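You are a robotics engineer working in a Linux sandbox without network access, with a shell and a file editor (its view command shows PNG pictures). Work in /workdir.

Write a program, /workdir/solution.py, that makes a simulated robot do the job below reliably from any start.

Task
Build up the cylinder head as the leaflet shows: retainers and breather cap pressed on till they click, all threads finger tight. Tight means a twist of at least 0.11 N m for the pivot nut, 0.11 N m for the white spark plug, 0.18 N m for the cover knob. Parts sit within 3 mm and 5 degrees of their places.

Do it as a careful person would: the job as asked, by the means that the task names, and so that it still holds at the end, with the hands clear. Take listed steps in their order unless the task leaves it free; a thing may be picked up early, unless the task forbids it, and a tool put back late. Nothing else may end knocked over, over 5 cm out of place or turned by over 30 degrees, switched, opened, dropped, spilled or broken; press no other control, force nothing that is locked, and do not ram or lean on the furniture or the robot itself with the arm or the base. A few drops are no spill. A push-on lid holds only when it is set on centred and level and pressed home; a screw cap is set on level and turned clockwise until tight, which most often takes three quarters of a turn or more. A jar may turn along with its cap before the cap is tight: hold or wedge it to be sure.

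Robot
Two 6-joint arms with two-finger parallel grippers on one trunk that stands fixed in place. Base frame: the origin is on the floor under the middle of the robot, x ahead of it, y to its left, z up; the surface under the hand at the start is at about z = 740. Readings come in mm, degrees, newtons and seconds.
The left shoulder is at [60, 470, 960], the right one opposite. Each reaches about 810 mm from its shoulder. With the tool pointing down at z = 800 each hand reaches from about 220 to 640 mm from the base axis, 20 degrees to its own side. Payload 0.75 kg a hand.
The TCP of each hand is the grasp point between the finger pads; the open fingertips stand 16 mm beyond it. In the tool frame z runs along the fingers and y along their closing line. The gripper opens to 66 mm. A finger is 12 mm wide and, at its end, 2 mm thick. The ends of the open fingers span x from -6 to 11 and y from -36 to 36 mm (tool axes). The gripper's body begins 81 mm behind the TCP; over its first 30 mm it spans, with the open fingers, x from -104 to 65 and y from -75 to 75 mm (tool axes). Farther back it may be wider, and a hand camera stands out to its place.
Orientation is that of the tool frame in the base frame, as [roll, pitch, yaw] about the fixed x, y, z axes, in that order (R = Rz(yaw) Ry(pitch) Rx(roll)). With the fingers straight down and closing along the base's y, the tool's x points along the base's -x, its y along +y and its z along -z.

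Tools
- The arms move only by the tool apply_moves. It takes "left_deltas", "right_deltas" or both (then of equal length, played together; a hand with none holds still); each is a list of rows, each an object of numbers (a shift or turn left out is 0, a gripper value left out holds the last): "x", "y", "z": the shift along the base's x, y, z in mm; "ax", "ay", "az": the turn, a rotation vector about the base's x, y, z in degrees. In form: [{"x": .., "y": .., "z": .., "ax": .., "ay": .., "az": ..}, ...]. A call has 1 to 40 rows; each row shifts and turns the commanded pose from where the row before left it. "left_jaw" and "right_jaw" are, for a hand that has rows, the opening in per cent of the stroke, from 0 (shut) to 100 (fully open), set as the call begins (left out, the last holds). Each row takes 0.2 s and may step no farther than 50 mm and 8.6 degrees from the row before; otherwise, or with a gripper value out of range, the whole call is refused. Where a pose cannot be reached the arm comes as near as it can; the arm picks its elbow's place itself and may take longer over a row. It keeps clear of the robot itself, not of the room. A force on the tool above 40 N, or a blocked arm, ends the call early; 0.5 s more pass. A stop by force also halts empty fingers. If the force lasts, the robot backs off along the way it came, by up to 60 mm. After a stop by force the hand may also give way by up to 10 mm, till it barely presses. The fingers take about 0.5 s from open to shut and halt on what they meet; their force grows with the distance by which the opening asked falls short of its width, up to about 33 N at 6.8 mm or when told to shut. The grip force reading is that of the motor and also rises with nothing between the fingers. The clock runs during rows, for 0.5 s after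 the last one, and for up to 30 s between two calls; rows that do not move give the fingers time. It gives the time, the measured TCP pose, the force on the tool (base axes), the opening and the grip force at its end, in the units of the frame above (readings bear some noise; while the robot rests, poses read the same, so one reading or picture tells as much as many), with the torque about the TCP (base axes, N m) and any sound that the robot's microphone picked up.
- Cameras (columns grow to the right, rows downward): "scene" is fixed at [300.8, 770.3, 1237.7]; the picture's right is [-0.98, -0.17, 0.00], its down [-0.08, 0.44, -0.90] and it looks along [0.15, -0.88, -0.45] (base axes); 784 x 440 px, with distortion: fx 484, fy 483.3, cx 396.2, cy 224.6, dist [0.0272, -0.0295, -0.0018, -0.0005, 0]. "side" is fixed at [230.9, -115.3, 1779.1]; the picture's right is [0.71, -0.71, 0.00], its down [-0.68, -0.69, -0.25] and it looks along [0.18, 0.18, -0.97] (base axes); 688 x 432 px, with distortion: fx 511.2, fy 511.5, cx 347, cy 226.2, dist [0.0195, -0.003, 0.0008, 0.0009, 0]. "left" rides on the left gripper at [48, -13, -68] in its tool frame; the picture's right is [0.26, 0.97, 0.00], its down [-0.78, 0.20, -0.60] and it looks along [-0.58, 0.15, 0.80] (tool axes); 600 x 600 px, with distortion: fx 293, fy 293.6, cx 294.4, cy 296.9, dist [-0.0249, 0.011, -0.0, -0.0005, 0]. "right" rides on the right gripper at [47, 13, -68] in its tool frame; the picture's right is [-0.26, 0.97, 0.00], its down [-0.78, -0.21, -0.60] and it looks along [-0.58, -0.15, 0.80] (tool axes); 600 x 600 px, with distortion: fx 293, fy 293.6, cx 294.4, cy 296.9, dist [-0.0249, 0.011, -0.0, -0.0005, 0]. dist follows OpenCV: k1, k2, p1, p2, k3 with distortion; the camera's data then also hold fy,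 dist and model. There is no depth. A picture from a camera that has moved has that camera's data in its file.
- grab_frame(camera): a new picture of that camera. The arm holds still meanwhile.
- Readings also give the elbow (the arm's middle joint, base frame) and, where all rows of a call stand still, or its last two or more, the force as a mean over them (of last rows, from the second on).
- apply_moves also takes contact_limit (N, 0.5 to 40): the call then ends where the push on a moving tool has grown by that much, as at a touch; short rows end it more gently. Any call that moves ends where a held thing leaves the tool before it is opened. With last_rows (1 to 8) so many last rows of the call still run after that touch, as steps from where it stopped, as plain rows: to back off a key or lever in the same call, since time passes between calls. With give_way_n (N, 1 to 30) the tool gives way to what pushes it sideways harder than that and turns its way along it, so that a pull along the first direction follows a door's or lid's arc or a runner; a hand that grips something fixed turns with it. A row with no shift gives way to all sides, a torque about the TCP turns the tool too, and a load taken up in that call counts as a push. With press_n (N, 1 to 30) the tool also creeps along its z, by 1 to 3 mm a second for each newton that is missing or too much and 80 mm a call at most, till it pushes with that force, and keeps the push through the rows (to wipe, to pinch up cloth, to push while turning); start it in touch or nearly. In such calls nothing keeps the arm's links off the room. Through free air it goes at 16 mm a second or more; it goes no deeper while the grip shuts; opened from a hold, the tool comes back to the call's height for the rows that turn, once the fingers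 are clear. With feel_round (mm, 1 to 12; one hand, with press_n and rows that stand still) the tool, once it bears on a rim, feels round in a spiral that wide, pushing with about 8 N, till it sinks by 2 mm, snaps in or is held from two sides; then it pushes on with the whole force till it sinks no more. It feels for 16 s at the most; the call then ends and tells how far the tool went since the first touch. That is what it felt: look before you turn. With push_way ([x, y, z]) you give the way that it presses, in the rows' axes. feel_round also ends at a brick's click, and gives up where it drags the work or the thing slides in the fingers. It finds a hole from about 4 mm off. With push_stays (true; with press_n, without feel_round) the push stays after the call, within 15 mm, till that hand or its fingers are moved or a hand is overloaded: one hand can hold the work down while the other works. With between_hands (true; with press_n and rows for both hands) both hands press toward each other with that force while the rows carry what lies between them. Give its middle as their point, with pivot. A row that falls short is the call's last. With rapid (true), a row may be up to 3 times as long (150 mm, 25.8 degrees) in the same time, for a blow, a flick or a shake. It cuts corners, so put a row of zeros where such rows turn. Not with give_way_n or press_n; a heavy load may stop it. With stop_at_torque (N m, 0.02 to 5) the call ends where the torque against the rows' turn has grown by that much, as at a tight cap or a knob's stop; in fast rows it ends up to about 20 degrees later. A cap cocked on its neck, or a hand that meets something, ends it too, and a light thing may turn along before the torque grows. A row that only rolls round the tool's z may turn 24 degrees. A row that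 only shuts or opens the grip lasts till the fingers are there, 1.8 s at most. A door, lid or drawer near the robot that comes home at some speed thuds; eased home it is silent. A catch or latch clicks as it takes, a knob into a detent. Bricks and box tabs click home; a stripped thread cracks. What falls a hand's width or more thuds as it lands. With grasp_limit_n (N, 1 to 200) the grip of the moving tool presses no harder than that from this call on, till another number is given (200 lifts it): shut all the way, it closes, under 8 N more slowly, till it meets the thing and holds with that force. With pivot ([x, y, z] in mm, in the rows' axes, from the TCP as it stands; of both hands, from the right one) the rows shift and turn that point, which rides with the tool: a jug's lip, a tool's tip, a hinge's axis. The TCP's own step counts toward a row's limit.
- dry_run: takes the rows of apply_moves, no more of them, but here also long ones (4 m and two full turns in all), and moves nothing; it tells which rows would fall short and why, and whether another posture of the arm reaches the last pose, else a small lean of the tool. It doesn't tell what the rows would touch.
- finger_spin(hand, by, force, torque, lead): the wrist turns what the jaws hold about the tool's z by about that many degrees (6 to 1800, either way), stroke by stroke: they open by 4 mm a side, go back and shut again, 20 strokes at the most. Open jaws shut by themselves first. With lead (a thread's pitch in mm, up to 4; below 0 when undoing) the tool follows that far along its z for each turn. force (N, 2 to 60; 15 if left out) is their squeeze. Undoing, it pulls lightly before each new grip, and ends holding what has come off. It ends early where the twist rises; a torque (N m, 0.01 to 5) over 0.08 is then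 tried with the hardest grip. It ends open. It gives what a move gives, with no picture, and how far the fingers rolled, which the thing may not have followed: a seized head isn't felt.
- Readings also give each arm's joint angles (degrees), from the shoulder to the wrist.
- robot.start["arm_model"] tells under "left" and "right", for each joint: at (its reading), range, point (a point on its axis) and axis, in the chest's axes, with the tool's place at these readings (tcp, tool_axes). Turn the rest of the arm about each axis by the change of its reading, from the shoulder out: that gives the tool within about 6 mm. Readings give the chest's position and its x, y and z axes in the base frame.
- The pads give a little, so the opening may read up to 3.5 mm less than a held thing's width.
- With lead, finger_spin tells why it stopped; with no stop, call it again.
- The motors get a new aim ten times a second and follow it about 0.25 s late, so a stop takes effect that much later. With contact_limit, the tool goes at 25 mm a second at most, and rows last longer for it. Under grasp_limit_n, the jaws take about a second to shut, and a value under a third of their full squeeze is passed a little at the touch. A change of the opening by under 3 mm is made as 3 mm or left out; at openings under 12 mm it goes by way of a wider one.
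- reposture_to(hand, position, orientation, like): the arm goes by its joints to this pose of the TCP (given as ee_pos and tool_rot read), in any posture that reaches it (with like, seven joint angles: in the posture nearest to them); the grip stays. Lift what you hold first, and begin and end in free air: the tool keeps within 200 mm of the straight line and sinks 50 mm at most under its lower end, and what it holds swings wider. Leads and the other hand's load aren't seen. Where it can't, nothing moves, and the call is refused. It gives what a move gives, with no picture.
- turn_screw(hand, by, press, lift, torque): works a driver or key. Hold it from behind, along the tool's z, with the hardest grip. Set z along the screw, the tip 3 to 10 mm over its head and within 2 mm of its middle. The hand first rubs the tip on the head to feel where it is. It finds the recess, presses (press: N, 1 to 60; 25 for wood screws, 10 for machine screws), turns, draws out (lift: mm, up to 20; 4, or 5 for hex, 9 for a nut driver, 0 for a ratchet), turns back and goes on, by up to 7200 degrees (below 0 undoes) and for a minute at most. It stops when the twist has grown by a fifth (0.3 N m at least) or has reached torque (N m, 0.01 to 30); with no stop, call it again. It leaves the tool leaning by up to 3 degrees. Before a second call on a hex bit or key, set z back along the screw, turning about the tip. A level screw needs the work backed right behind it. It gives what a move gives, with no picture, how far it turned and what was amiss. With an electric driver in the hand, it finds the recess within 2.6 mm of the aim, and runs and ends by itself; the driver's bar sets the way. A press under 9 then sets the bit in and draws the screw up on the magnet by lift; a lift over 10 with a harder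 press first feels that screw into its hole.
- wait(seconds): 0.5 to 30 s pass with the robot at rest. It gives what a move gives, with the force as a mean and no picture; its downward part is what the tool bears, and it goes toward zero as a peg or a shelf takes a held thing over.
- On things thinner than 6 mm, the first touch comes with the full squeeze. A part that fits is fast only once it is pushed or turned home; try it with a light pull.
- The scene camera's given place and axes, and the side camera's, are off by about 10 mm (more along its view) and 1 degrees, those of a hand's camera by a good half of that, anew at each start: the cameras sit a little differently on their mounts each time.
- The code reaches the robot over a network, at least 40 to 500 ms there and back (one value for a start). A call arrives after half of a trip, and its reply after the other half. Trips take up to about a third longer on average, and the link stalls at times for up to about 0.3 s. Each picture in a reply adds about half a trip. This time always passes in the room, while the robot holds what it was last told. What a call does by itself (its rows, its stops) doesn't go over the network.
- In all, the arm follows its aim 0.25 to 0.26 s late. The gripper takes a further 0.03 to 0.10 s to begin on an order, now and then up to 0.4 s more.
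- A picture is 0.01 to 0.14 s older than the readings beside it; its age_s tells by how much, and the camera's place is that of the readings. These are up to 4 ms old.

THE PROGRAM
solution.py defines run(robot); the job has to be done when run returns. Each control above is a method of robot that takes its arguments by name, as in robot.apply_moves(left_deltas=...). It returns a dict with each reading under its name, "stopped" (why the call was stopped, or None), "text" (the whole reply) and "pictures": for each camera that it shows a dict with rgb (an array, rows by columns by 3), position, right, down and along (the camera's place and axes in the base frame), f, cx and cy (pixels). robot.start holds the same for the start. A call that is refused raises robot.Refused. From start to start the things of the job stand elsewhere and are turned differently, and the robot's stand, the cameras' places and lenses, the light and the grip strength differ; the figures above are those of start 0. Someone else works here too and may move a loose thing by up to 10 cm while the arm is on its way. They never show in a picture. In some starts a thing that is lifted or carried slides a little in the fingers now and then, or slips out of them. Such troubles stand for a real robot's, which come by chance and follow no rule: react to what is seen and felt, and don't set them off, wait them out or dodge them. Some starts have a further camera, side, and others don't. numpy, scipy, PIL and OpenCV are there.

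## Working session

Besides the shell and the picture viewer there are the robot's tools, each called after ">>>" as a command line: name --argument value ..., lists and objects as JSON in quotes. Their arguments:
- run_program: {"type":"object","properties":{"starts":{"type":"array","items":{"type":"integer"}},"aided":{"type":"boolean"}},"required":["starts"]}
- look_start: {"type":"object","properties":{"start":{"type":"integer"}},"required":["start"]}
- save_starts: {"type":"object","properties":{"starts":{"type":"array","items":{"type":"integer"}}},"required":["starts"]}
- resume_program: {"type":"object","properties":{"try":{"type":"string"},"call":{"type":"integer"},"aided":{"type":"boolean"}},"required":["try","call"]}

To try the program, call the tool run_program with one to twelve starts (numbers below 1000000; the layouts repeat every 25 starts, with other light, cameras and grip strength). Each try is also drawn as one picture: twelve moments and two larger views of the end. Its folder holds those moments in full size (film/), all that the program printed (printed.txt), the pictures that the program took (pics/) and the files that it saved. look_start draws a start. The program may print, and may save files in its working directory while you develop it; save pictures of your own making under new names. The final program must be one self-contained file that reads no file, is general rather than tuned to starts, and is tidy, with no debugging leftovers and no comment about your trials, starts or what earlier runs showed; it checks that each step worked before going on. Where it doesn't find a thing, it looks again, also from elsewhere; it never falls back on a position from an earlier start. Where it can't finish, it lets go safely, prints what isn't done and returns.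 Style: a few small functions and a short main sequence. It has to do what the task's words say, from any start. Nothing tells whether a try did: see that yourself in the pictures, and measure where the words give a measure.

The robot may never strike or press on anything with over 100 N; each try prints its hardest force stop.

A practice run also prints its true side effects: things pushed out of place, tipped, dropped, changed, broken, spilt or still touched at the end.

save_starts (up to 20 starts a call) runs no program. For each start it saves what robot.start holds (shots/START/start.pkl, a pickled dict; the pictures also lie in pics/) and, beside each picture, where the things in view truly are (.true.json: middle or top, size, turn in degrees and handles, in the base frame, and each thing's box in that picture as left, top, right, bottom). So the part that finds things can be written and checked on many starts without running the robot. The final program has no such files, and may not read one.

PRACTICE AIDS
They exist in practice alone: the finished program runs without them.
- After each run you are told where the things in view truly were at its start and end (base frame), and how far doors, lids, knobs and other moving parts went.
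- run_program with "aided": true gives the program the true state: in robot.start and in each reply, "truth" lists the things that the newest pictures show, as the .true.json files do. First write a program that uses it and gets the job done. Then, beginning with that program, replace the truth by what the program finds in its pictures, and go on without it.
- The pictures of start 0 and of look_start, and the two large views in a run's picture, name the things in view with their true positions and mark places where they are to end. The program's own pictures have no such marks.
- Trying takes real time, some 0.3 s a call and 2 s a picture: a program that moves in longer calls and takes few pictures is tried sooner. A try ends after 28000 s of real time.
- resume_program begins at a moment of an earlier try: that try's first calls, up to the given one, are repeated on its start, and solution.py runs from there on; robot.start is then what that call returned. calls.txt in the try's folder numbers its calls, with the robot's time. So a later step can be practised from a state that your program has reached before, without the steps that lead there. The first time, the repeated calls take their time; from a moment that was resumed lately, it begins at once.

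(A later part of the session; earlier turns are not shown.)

```bash
cd /workdir; cat src/job.py dev/harness.py dev/config.py solution.py tools/p1.py tools/surv.py
```

```text
from plan import *

# ---------------------------------------------------------------- the job

SURVEY = [(x, side * y, 0) for side in (1, -1) for x, y in ((-100, 90), (-100, 290), (110, 290), (125, 110))] + [(135, 0, 0)]
PECKS = np.vstack([np.zeros((2, 3)), ring(1.2, 0, sides=4)[[0, 2, 1, 3]], ring(2.2, 0, sides=4)[[0, 2, 1, 3]]])
FINGER_EDGE = np.array([8.4, 0, 15])


class Team:
    """Both arms, of which one works while the other is parked, and what they know of the scene."""

    def __init__(self, robot):
        self.arms = [Arm(robot, side) for side in ("left", "right")]
        self.robot, self.active, self.scene = robot, self.arms[0], None
        self.chance = np.random.default_rng(0)

    def set_out(self):
        pictures = self.robot.start["pictures"]
        for attempt in range(3):
            work = find_board([Picture(data) for data in pictures.values()])
            if work is not None:
                deck = prism(plate((500, 1500), 0, -250, (-110, 0)), -120) + self.active.shoulder * (1, 0, 1)
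                self.scene = Scene(apply(inv(work), deck))
                for arm in self.arms:
                    arm.set_out(work, self.scene)
                return
            for arm in self.arms:
                arm.call("apply_moves", **{arm.side + "_deltas": [{"y": 30 * np.sign(arm.shoulder[1]), "z": 20}] * 2})
            pictures = {name: self.robot.grab_frame(camera=name)["pictures"][name] for name in pictures}
        raise Setback("the board is not to be seen")

    def use(self, arm):
        for other in self.arms:
            if other is not arm and not other.parked:
                other.park()
        if arm.parked:
            arm.cal.loosen(2)
        arm.parked, self.active = False, arm
        return arm

    def vary(self, amount):
        """Give the arms other preferences, so that a new attempt goes another way."""
        for arm in self.arms:
            arm.whim = amount * self.chance.normal(size=6) / 60

    def view(self, points, distance=270):
        stations = [vantage(self.arms, self.scene, np.array(point, float), distance) for point in points]
        pictures = []
        for arm, tool in sorted(stations, key=lambda station: station[0] is not self.active):
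            if arm:
                self.use(arm).travel(arm.joints(tool), jaw=STROKE)
                pictures.append(arm.look(fit_fingers=True))
        return [picture for picture in pictures if picture.share is None or picture.share > 0.5]


def survey(team):
    pictures = team.view(SURVEY)
    team.scene.place_leaflet(pictures)
    team.scene.locate([part for part in team.scene.parts if not part.perched], pictures)
    note("survey", team)  # dev


def search(team, part):
    """Look round where the part was last seen, and then everywhere."""
    if part.last_seen is not None:
        middle = part.last_seen * (1, 1, 0)
        pictures = team.view(middle + ring(60, 0, sides=3), 220)
        team.scene.locate([other for other in team.scene.parts if other.pose is None], pictures, middle[:2], (150, 150), least=0.1)
        note("search", team, part)  # dev
    if part.pose is None:
        part.last_seen = None
        survey(team)
    if part.pose is None:
        raise Setback("the " + part.kind.name + " is not to be seen")


def close_in(team, part):
    """Bring a hand over the part, see it from close by, and settle how to take it."""
    for visit in range(4):
        plan = choose(team.arms, team.scene, part)
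        note("plan", part, plan)  # dev
        arm, tool = plan.arm, plan.start @ plan.grasp.tool
        hover = lifted(tool, HOVER, away(tool))
        way = inv(arm.tool) @ hover
        if visit and arm is team.active and norm(way[:3, 3]) < 20 and norm(turn_vector(way)) < 25:
            return plan
        wide = cramp(hover, round(STROKE), team.scene.obstacles()) < 1.5
        team.use(arm).travel(arm.joints(hover), jaw=STROKE if wide else plan.grasp.gap)
        if not team.scene.confirm(part, arm.look(part)):
            raise Setback("the " + part.kind.name + " is not where it was")
        note("confirm", part)  # dev
    raise Setback("it is unclear how the " + part.kind.name + " lies")


def gauge(arm):
    """Look at how the held part sits in the fingers; gives the share of its edges that were found."""
    picture = arm.look(arm.held)
    frame, share, slid = track(arm.held.kind, arm.tool @ arm.grasp, picture, (1.2, 0.25, 1.2, 0.8, 2.5, 1.5), arm.tool @ pose(PAD))
    arm.hold = inv(arm.tool) @ frame
    arm.grasp = arm.hold if slid else arm.grasp
    note("gauge", arm, share, slid)  # dev
    return share


def take(part, plan):
    arm, grasp, part.pose = plan.arm, plan.grasp, plan.start
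    tool, height = part.pose @ grasp.tool, 18
    arm.move(arm.line(lifted(tool, height, away(tool))), jaw=grasp.gap)
    for _ in range(5):
        part.pose, share = refit(part.kind, part.pose, [arm.look(part)], (1.5, 1.5, 0.5, 1, 1, 3))
        tool = part.pose @ grasp.tool
        miss = apply(lifted(tool, height, away(tool)) - arm.tool, PAD)
        note("near", part, share, miss)  # dev
        if share < 0.3:
            raise Setback("the " + part.kind.name + " is not under the hand")
        if not height and norm(miss[:2]) < 1.6 and abs(miss[2]) < 1.3:
            break
        height *= norm(miss[:2]) > (grasp.gap - grasp.width) / 4
        arm.move([arm.steer(lifted(tool, height, away(tool)))])
    arm.grip(0)
    if abs(arm.gap + 1 - grasp.width) > 3.5:
        raise Setback("the fingers did not close on the " + part.kind.name)
    arm.grasp = arm.hold = pose((inv(arm.tool) @ tool)[:3, 3] * (1, 0, 1)) @ inv(grasp.tool)
    arm.held, clearance = part, max(40, part.kind.clear) if part.perched else 40
    part.perched = False
    arm.rise(clearance)
    if gauge(arm) < 0.35:
        raise Setback("the " + part.kind.name + " does not show in the fingers")


def best_end(arm, ends):
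    """Where to let the part go, as it now sits in the fingers."""
    _, k = giving(arm, ends, Grasp(inv(arm.hold), arm.gap, 0, 0), arm.scene.obstacles(arm.held))
    if k is None:
        raise Setback("the " + arm.held.kind.name + " can't be put there as it is held")
    return ends.poses[k]


def align(arm, target, within):
    """Steer the held part to a pose under the camera's eye."""
    for _ in range(6):
        miss = target @ inv(arm.load)
        shift = (target - arm.load)[:3, 3]
        if norm(shift[:2]) < within and abs(shift[2]) < 2 and angle(miss[:3, 2], Z) < 1.5:
            return
        arm.move([arm.steer(target @ inv(arm.hold), arm.hold[:3, 3], 2)])
        gauge(arm)


def lower(arm, target, force):
    """Go down with the held part and push a little; gives how far it stays short."""
    tool, tip = pose((target - arm.load)[:3, 3]) @ arm.tool, arm.hold[:3, 3]
    path = [arm.steer(tool, tip, 2)] if (arm.load - target)[2, 3] < 14 else arm.line(tool)
    arm.move(path, pace=0.3, push=arm.lean_on(-force * Z, tip), learn=0)
    gauge(arm)
    return (arm.load - target)[2, 3]


def let_go(arm, opening):
    arm.relax()
    arm.held.pose = arm.load
    arm.grip(max(arm.gap + opening, 13))
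    arm.held = None
    arm.rise(45, away(arm.tool))


def set_aside(arm, ends):
    part, end = arm.held, best_end(arm, ends)
    arm.travel(arm.joints(lifted(end, 45) @ inv(arm.hold)))
    gauge(arm)
    align(arm, lifted(end, 8), 4)
    lower(arm, end, 1)
    let_go(arm, 14)
    note("aside", part)  # dev


def insert(arm, ends):
    """Lower the held part into its place; where it catches, lift it and try a little to one side."""
    kind, end = arm.held.kind, best_end(arm, ends)
    seat = pose(arm.held.goal[:3, 3], end[:3, :3])
    arm.travel(arm.joints(lifted(seat, kind.clear + 15) @ inv(arm.hold)))
    gauge(arm)
    if kind.clear > kind.entry:
        align(arm, lifted(seat, kind.clear), 1.5)
    entry = lifted(seat, max(kind.entry, (end - seat)[2, 3] + 4))
    for offset in PECKS:
        align(arm, pose(offset) @ entry, 0.7)
        probed = (entry - end)[2, 3] < 16 or lower(arm, pose(offset - 12 * Z) @ entry, 0) < 4.5
        if probed and (lower(arm, pose(offset) @ end, 3) < 1.9 if kind.drops == (0,) else lower(arm, end, 0) < 4):
            return lifted(seat, kind.loose)
        note("caught", arm)  # dev
        arm.rise((entry - arm.load)[2, 3] + 4)
        gauge(arm)
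    raise Setback("the " + kind.name + " does not go in")


def inspect(arm, part, expected):
    """Check from above that a part that was let go sits where it should."""
    frame, share, _ = track(part.kind, expected, arm.look(part), (0.6, 0.6, 1.5, 1, 1, 2))
    miss = frame @ inv(expected)
    part.pose, part.perched = frame, True
    part.placed = share > 0.3 and np.abs(frame - expected)[:3, 3].max() < 2.8 and norm(turn_vector(miss)[:2 + (part.kind.turns < 3)]) < 4.5
    note("inspect", part, share)  # dev
    if share <= 0.3:
        part.lose()
    if not part.placed:
        raise Setback("the " + part.kind.name + " does not sit right")
    if part.kind.turns > 2:
        part.pose = expected


def carry(team, part):
    plan = close_in(team, part)
    take(part, plan)
    if plan.ends.final:
        seat = insert(plan.arm, plan.ends)
        let_go(plan.arm, 6)
        inspect(plan.arm, part, seat)
    else:
        set_aside(plan.arm, plan.ends)


def guide(arm, tool, point, within):
    """Steer a point of the empty hand to its place under the camera's eye."""
    for _ in range(5):
        arm.look()
        miss = apply(tool - arm.tool, point)
        if norm(miss[:2]) < within and abs(miss[2]) < 1.5:
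            return
        arm.move([arm.steer(tool, point, 1.5)])


def press(team, part):
    """Push on the middle of the part with the fingers' edge, harder and harder till it clicks."""
    height, gap = part.kind.click
    tools = np.vstack([leaning(spun(lifted(part.pose, height)), lean, FINGER_EDGE) for lean in range(9, 50, 8)])
    arm, tool = approach(team.arms, tools, round(gap), team.scene.obstacles(part))
    if arm is None:
        raise Setback("no hand can press the " + part.kind.name)
    team.use(arm).travel(arm.joints(lifted(tool, 40)), jaw=gap)
    guide(arm, lifted(tool, 4), FINGER_EDGE, 0.8)
    arm.move([arm.steer(tool, FINGER_EDGE)], push=arm.lean_on(-2 * Z, FINGER_EDGE), learn=0)
    touch, clicks = arm.q, arm.clicks
    for force in (12, 17, 22, 27, 33):
        arm.move([touch], pace=0.3, push=arm.lean_on(-force * Z, FINGER_EDGE), learn=0)
        note("press", arm, force)  # dev
        part.done = arm.clicks > clicks
        if part.done:
            part.pose = pose(part.goal[:3, 3], part.pose[:3, :3])
            break
    arm.relax()
    arm.rise(40)
    if not part.done:
        raise Setback("the " + part.kind.name + " does not click")


def twist(arm, tools, torque):
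    """One stroke with the fingers shut; tells whether the torque stopped it."""
    try:
        arm.move(arm.through(tools), jaw=0, pause=3, rest=0, learn=0, stop_at_torque=torque)
    except Setback as stop:
        note("stop", arm, stop)  # dev
        if "torque" not in str(stop):
            raise
        return True
    note("twist", arm)  # dev
    return False


def tighten(team, part):
    """Turn the part down its thread, stroke by stroke, till it is seated and the torque rises."""
    (pitch, _, width), kind = part.kind.thread, part.kind
    arm, tools = stroke(team.arms, team.scene, part)
    gap, step = 1.16 * width + 7, pitch * (len(tools) - 1) / 24
    note("stroke", arm, part, tools)  # dev
    team.use(arm).travel(arm.joints(lifted(part.pose @ tools[0], 40)), jaw=gap)
    guide(arm, lifted(part.pose @ tools[0], 16), PAD, 2)
    for count in range(int((kind.loose + 4) / step)):
        if count % round(1.4 / step) == 0:
            arm.cal.loosen(0.3)
            guide(arm, part.pose @ tools[0], PAD, 1.5)
        part.pose = lifted(part.pose, -min(step, (part.pose - part.goal)[2, 3]))
        stopped = twist(arm, part.pose @ tools[1:], 0.25)
        back = [tool for tool in part.pose @ tools[::-1] if not stopped or (arm.joints(tool) - arm.q)[5] < 0]
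        arm.move(arm.through(back or [part.pose @ tools[0]]), jaw=gap, pause=3, learn=0.2)
        if stopped:
            break
    arm.rise(40)
    note("tight", arm, part)  # dev
    part.done = True


def recover(team):
    """Get the working hand free, and set down what it still holds."""
    arm = team.active
    for _ in range(3):
        with suppress(Setback):
            arm.relax()
            if arm.held:
                arm.grip(0)
            if arm.held and arm.gap > 3:
                arm.rise(arm.held.kind.clear if arm.load[2, 3] < arm.held.goal[2, 3] + arm.held.kind.clear else 10)
                arm.held.pose = arm.load
                set_aside(arm, aside_ends([arm], team.scene, arm.held))
            elif arm.held:
                arm.held.pose = arm.load
                arm.held.lose()
                arm.held = None
            if cramp(arm.tool, round(arm.gap), team.scene.obstacles()) > 1:
                arm.grip(arm.gap + 8 * (arm.reply[arm.side + "_gripper_force"] > 5))
                arm.rise(45, away(arm.tool))
            arm.anchor()
            return arm.cal.loosen(3)


def install(team, part):
    """Go on with one part, from whatever state it is in, till it is done."""
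    setbacks = 0
    for _ in range(20):
        note("step", team, part)  # dev
        try:
            if part.pose is None:
                search(team, part)
            elif not part.placed:
                carry(team, part)
            elif part.kind.click:
                press(team, part)
            elif part.kind.thread:
                tighten(team, part)
            else:
                part.done = True
        except Setback as setback:
            print(f"{part.kind.name}: {setback}")
            note("setback", team, part, setback)  # dev
            setbacks += 1
            recover(team)
            team.vary(setbacks > 1)
        if part.done or setbacks > 8:
            break
    team.vary(0)
    return part.done


def run(robot):
    team = Team(robot)
    try:
        team.set_out()
        survey(team)
        for part in team.scene.parts:
            if not install(team, part):
                break
        team.active.park()
    except Setback as setback:
        print(setback)
    left = [part.kind.name for part in (team.scene.parts if team.scene else parts_list()) if not part.done]
    print("Not done: " + ", ".join(left) if left else "The head is built up.")
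"""Dev wrapper: runs job.py with logging, state saving and resuming. Config in dev/config.py."""
import sys,pickle,time,os,traceback,io; sys.path[:0]=['/workdir/src','/workdir/dev']
import job
from job import *
from rec import Rec
np.set_printoptions(suppress=True,linewidth=250,precision=1)
NAMES={'valve spring':SPRING,'spring retainer':RETAINER,'push rod':ROD,'rocker arm':ROCKER,'pivot nut':NUT,'white spark plug':PLUG,'cork gasket':GASKET,'rocker cover':COVER,'cover knob':KNOB,'breather cap':CAP}
KINDS={k.name:k for k in NAMES.values()}
class W: first=0;log=None;robot=None;H=None;team=None;t0=time.time();pics={}
def ncalls(): return W.first+sum(e['name']!='note' for e in W.robot.log)
def simtime():
    for e in W.robot.log[::-1]:
        if e['name']!='note' and 'time_s' in e['reply']: return e['reply']['time_s']
    return 0
def say(*a):
    if W.log is None: W.log=open('log.txt','w')
    print(ncalls(),*a,file=W.log,flush=True)
def things(t): return t['things'] if isinstance(t,dict) else (t or [])
def truth():
    for e in W.robot.log[::-1]:
        if e['name']=='grab_frame': return things(e['reply'].get('truth'))
    return things(W.robot.start.get('truth'))
def head():
    for t in truth():
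        if 'head' in t['name'] and 'cyl' in t['name']: W.H=np.r_[t['centre'][:2],750];W.yaw=t['yaw']+90
def work(c): return turn(-getattr(W,'yaw',0)*Z)@(np.array(c)-W.H)
def told(kind,frame):
    if W.H is None or frame is None: return ''
    at=apply(frame,kind.middle);c=[t for t in truth() if NAMES.get(t['name']) is kind]
    if not c: return '|unseen'
    t=min(c,key=lambda t:norm(work(t['centre'])-at));return f"|true {work(t['centre'])} err {at-work(t['centre'])} yaw {(t['yaw']+270)%360-180:.0f} tilt {t['tilt']}"
def show(p): return 'None' if p is None else f"{p[:3,3]} tilt {angle(p[:3,2],Z):.1f} yaw {bearing(p[:,0]):.0f}"
def state(arm):
    r,s=arm.reply,arm.side
    return f"F {r[s+'_force']} T {r[s+'_wrist_torque']} gap {arm.gap} {r['stopped'] or ''} {r.get('heard') or ''}"
def lean_of(g): return round(np.degrees(np.arctan2(-g.tool[2,0],-g.tool[2,2])))
def short(part): return part.kind.name.split()[-1]
class P(pickle.Pickler):
    def persistent_id(s,o):
        if isinstance(o,Kind): return ('kind',o.name)
        if o is W.robot: return ('robot',)
        if isinstance(o,Shape): return ('fix',)
        if isinstance(o,np.ndarray) and o.size>100000: return ('none',)
class U(pickle.Unpickler):
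    def persistent_load(s,p): return KINDS[p[1]] if p[0]=='kind' else W.robot if p[0]=='robot' else fixtures() if p[0]=='fix' else None
def save(team):
    with open(f'state_{ncalls()}.pkl','wb') as f: P(f).dump((ncalls(),W.H,team))
def hook(tag,*a):
    try: head();hook_(tag,*a)
    except Exception: say('hook error',tag,traceback.format_exc())
def hook_(tag,*a):
    if tag=='look':
        arm,p,part=a
        W.robot.note(pose=p.pose,seat=arm.cal.seat(),tool=arm.tool,gap=arm.gap,share=p.share,hold=arm.hold if arm.held else None,held=arm.held and arm.held.kind.name,side=arm.side,
                     parts=[(q.kind.name,q.pose) for q in arm.scene.parts if q.pose is not None and q is not arm.held],call=ncalls(),q=arm.q)
        if p.share is None or p.share<.66: say('  weak look',arm.side,p.share)
    elif tag=='step':
        team,part=a;save(team);W.robot.save();say(f'== {short(part)}#{team.scene.parts.index(part)} placed={part.placed} t={simtime():.0f} real={time.time()-W.t0:.0f} cpu={time.process_time():.0f}')
    elif tag in('survey','search'):
        say(tag)
        for q in a[0].scene.parts if tag=='survey' else a[1:]:
            if not q.perched: say('   ',short(q),show(q.pose),f"{getattr(q,'score',0):.2f}")
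    elif tag=='plan':
        part,plan=a;say(' plan',short(part),plan.arm.side,f'cost {plan.cost:.0f} lean {lean_of(plan.grasp)} w {plan.grasp.width} gap {plan.grasp.gap} final {plan.ends.final} tilt {angle((plan.start@plan.grasp.tool)[:3,2],-Z):.0f}')
    elif tag in('confirm','aside'): part=a[0];say(' '+tag,show(part.pose),f"{getattr(part,'score',0):.2f}",told(part.kind,part.pose))
    elif tag=='near': part,share,miss=a;say('  near',f'{share:.2f} miss {miss}',told(part.kind,part.pose))
    elif tag=='gauge':
        arm,share,slid=a;d=inv(arm.grasp)@arm.hold
        W.robot.note(hold=arm.hold,call=ncalls())
        say('  gauge',f'{share:.2f}','SLID' if slid else '',show(arm.load),f'dhold {d[:3,3]} {turn_vector(d)} gap {arm.gap}',told(arm.held.kind,arm.load))
    elif tag=='inspect': part,share=a;say(' inspect',f'{share:.2f}',part.placed,show(part.pose),told(part.kind,part.pose))
    elif tag=='setback': say('!! SETBACK',short(a[1]),a[2],state(a[0].active))
    elif tag=='stroke': arm,part,tools=a;say(' stroke',arm.side,15*(len(tools)-1),f'lean {angle(tools[0][:3,2],-Z):.0f}',arm.joints(part.pose@tools[0]),arm.joints(part.pose@tools[-1]))
    elif tag=='tight': say(' tight',show(a[1].pose),told(a[1].kind,a[1].pose))
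    else: say('  '+tag,*[f'{apply(x.tool,PAD)} roll {x.q[5]:.1f} '+state(x) if isinstance(x,Arm) else told(x.kind,x.pose) if isinstance(x,Part) else round(x,2) if isinstance(x,float) else x for x in a])
HOOK[0]=hook
def run(robot):
    C={};exec(open('/workdir/dev/config.py').read(),globals(),C)
    W.robot=robot=Rec(robot)
    try:
        if C.get('RESUME'):
            W.first,W.H,team=U(open('/workdir/runs/%s/state_%d.pkl'%C['RESUME'],'rb')).load();robot.note(first=W.first)
            r=robot.wait(seconds=.5)
            for a in team.arms: a.read(r)
        else:
            head();team=Team(robot);team.set_out();survey(team)
        W.team=team
        if 'script' in C: return C['script'](team)
        parts=team.scene.parts
        for n in C.get('ONLY') or range(len(parts)):
            if not parts[n].done and not install(team,parts[n]) and not C.get('GO_ON'): break
        save(team);team.active.park()
        left=[short(p) for p in parts if not p.done];say(f'END t={simtime():.0f} real={time.time()-W.t0:.0f} not done:',left);print('not done',left)
    except Exception: say(traceback.format_exc());print(traceback.format_exc()[-600:])
    finally: robot.save()
S=int(os.getcwd().split('start')[-1].split('_')[0])
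ONLY=[10,11,12,13,14] if S in(26,36,46) else None
GO_ON=True
import sys; sys.path.insert(0,'/workdir/dev')
import os; os.environ["OMP_NUM_THREADS"]=os.environ["OPENBLAS_NUM_THREADS"]="1"
from harness import run
"""offline planning over layouts with found poses"""
import sys; sys.path[:0]=['/workdir/tools']
from surv import *
from job import *
KINDS={k.name:k for k in NAMES.values()}
FOUND={**pickle.load(open('/workdir/v/foundA.pkl','rb')),**pickle.load(open('/workdir/v/foundB.pkl','rb'))}
def team_for(L):
    T,H=start_truth(L);work=pose(H);S=Scene(apply(inv(work),prism(plate((500,1500),0,-250,(-110,0)),-120)+(60,0,960)));S.stand=FOUND[L][1]
    for name,f,sc,ok,t in FOUND[L][0]:
        p=next(p for p in S.parts if p.kind.name==name and p.pose is None);p.pose=f
    arms=[]
    for s in('left','right'):
        a=Arm.__new__(Arm);a.side=s;a.shoulder=shoulder(s);a.mount=MOUNT[s];a.scene=S;a.cal=Calibration(pose(-a.shoulder)@work,a.mount);a.q=np.array([-10*np.sign(a.shoulder[1]),-25,125,0,70,0]);a.whim=np.zeros(6);a.held=None;arms.append(a)
    return arms,S,H
def lean_of(g): return round(np.degrees(np.arctan2(-g.tool[2,0],-g.tool[2,2])))
if __name__=='__main__':
  for L in map(int,sys.argv[1:]):
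    arms,S,H=team_for(L);o=[];t0=time.time()
    for part in S.parts:
        k=part.kind;w=k.name.split()[-1][:3]+':'
        try:
            for n in range(4):
                plan=choose(arms,S,part);c,j=giving(plan.arm,S.relief(part),plan.ends,plan.grasp.hold,plan.grasp.width);end=plan.ends.poses[j]
                w+=f"{plan.arm.side[0]}{plan.cost:.0f}/{lean_of(plan.grasp)}"+(f"~{norm(turn_vector(inv(plan.grasp.tool)@plan.grasp.hold)):.0f}" if np.abs(plan.grasp.tool-plan.grasp.hold).max()>.01 else '')+('' if plan.ends.final else f"({end[0,3]:.0f},{end[1,3]:.0f},{angle(end[:3,2],Z):.0f})>")
                if plan.ends.final:
                    if k is GASKET: w+=f"d{end[2,3]-98:.0f}"
                    break
                rest=min(k.rests,key=lambda r:norm(r[2]-end[2,:3]) if k.turns<3 else min(abs(r[2,2]-e[2,2]) for e in k.alike(end)));best=None
                up=end[2,:3];want=rest[2] if k.turns<3 else (np.sign(up[2])*Z if abs(rest[2,2])>.9 else unit(up*(1,1,0)))
                fix=turn(unit(np.cross(want,up))*angle(want,up));part.pose=resting(k,apply(end,k.middle)[None,:2],(end[:3,:3]@fix)[None])[0][0];part.perched=False
            part.pose=lifted(part.goal,k.loose);part.perched=True
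            if k.thread: a,T=stroke(arms,S,part);w+=f" s{a.side[0]}{15*(len(T)-1)}/{angle(T[0][:3,2],-Z):.0f}"
            if k.click:
                tools=np.vstack([leaning(spun(lifted(part.pose,k.click[0])),lean,FINGER_EDGE) for lean in range(9,50,8)]);a,t=approach(arms,S.relief(part),tools,k.click[1]);w+=f" p{angle(t[:3,2],-Z):.0f}" if a else ' NOPRESS'
        except Setback as e: w+=' !!'+str(e)
        part.pose=part.goal;part.perched=True;o.append(w)
    print(L,H[:2],' '.join(o),f'{time.time()-t0:.0f}s',flush=True)
import sys; sys.path[:0]=['/workdir/tools','/workdir/dev']
from replay import *
from find import *
NAMES={'valve spring':SPRING,'spring retainer':RETAINER,'push rod':ROD,'rocker arm':ROCKER,'pivot nut':NUT,'white spark plug':PLUG,'cork gasket':GASKET,'rocker cover':COVER,'cover knob':KNOB,'breather cap':CAP}
RUNS={int(d.split('start')[1])%25:d for d in sorted(glob.glob('/workdir/runs/02[01]_*'))}
def things(t): return t['things'] if isinstance(t,dict) else t
def survey(L):
    d=RUNS[L];S=pickle.load(open(d+'/survey.pkl','rb'))
    fs=[f for f in sorted(glob.glob(d+'/pics/*.png'),key=lambda f:int(f.split('/')[-1].split('_')[0])) if '/000_' not in f][-len(S):]
    P=[];T={}
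    for f,e in zip(fs,S):
        p=load(f);p.pose=e['pose'];p.blind=e['blind'];p.fingers=moved(p.blind,p.pose);p.share=e['share'];p.f=f;p.side=e['side'];P.append(p)
        for t in things(e['truth']):
            c=np.array(t['centre'])-e['H']
            T[t['name'],tuple(np.round(c/3))]=dict(t,c=c)
    out=[]
    for t in T.values():
        if not any(o['name']==t['name'] and norm(o['c']-t['c'])<6 for o in out): out.append(t)
    return P,out
if __name__=='__main__':
    for L in sorted(RUNS):
        P,T=survey(L);print(L,len(P),[round(p.share,2) for p in P],len([t for t in T if t['name'] in NAMES]))
def start_truth(L):
    out={}
    for f in glob.glob(f'/workdir/shots/{L}/pics/*.true.json'):
        for t in things(json.load(open(f))): out[t['name'],tuple(np.round(t['centre']))]=t
    H=np.r_[[t for t in out.values() if 'head' in t['name']][0]['centre'][:2],750]
    return [dict(t,c=np.array(t['centre'])-H) for t in out.values()],H
```

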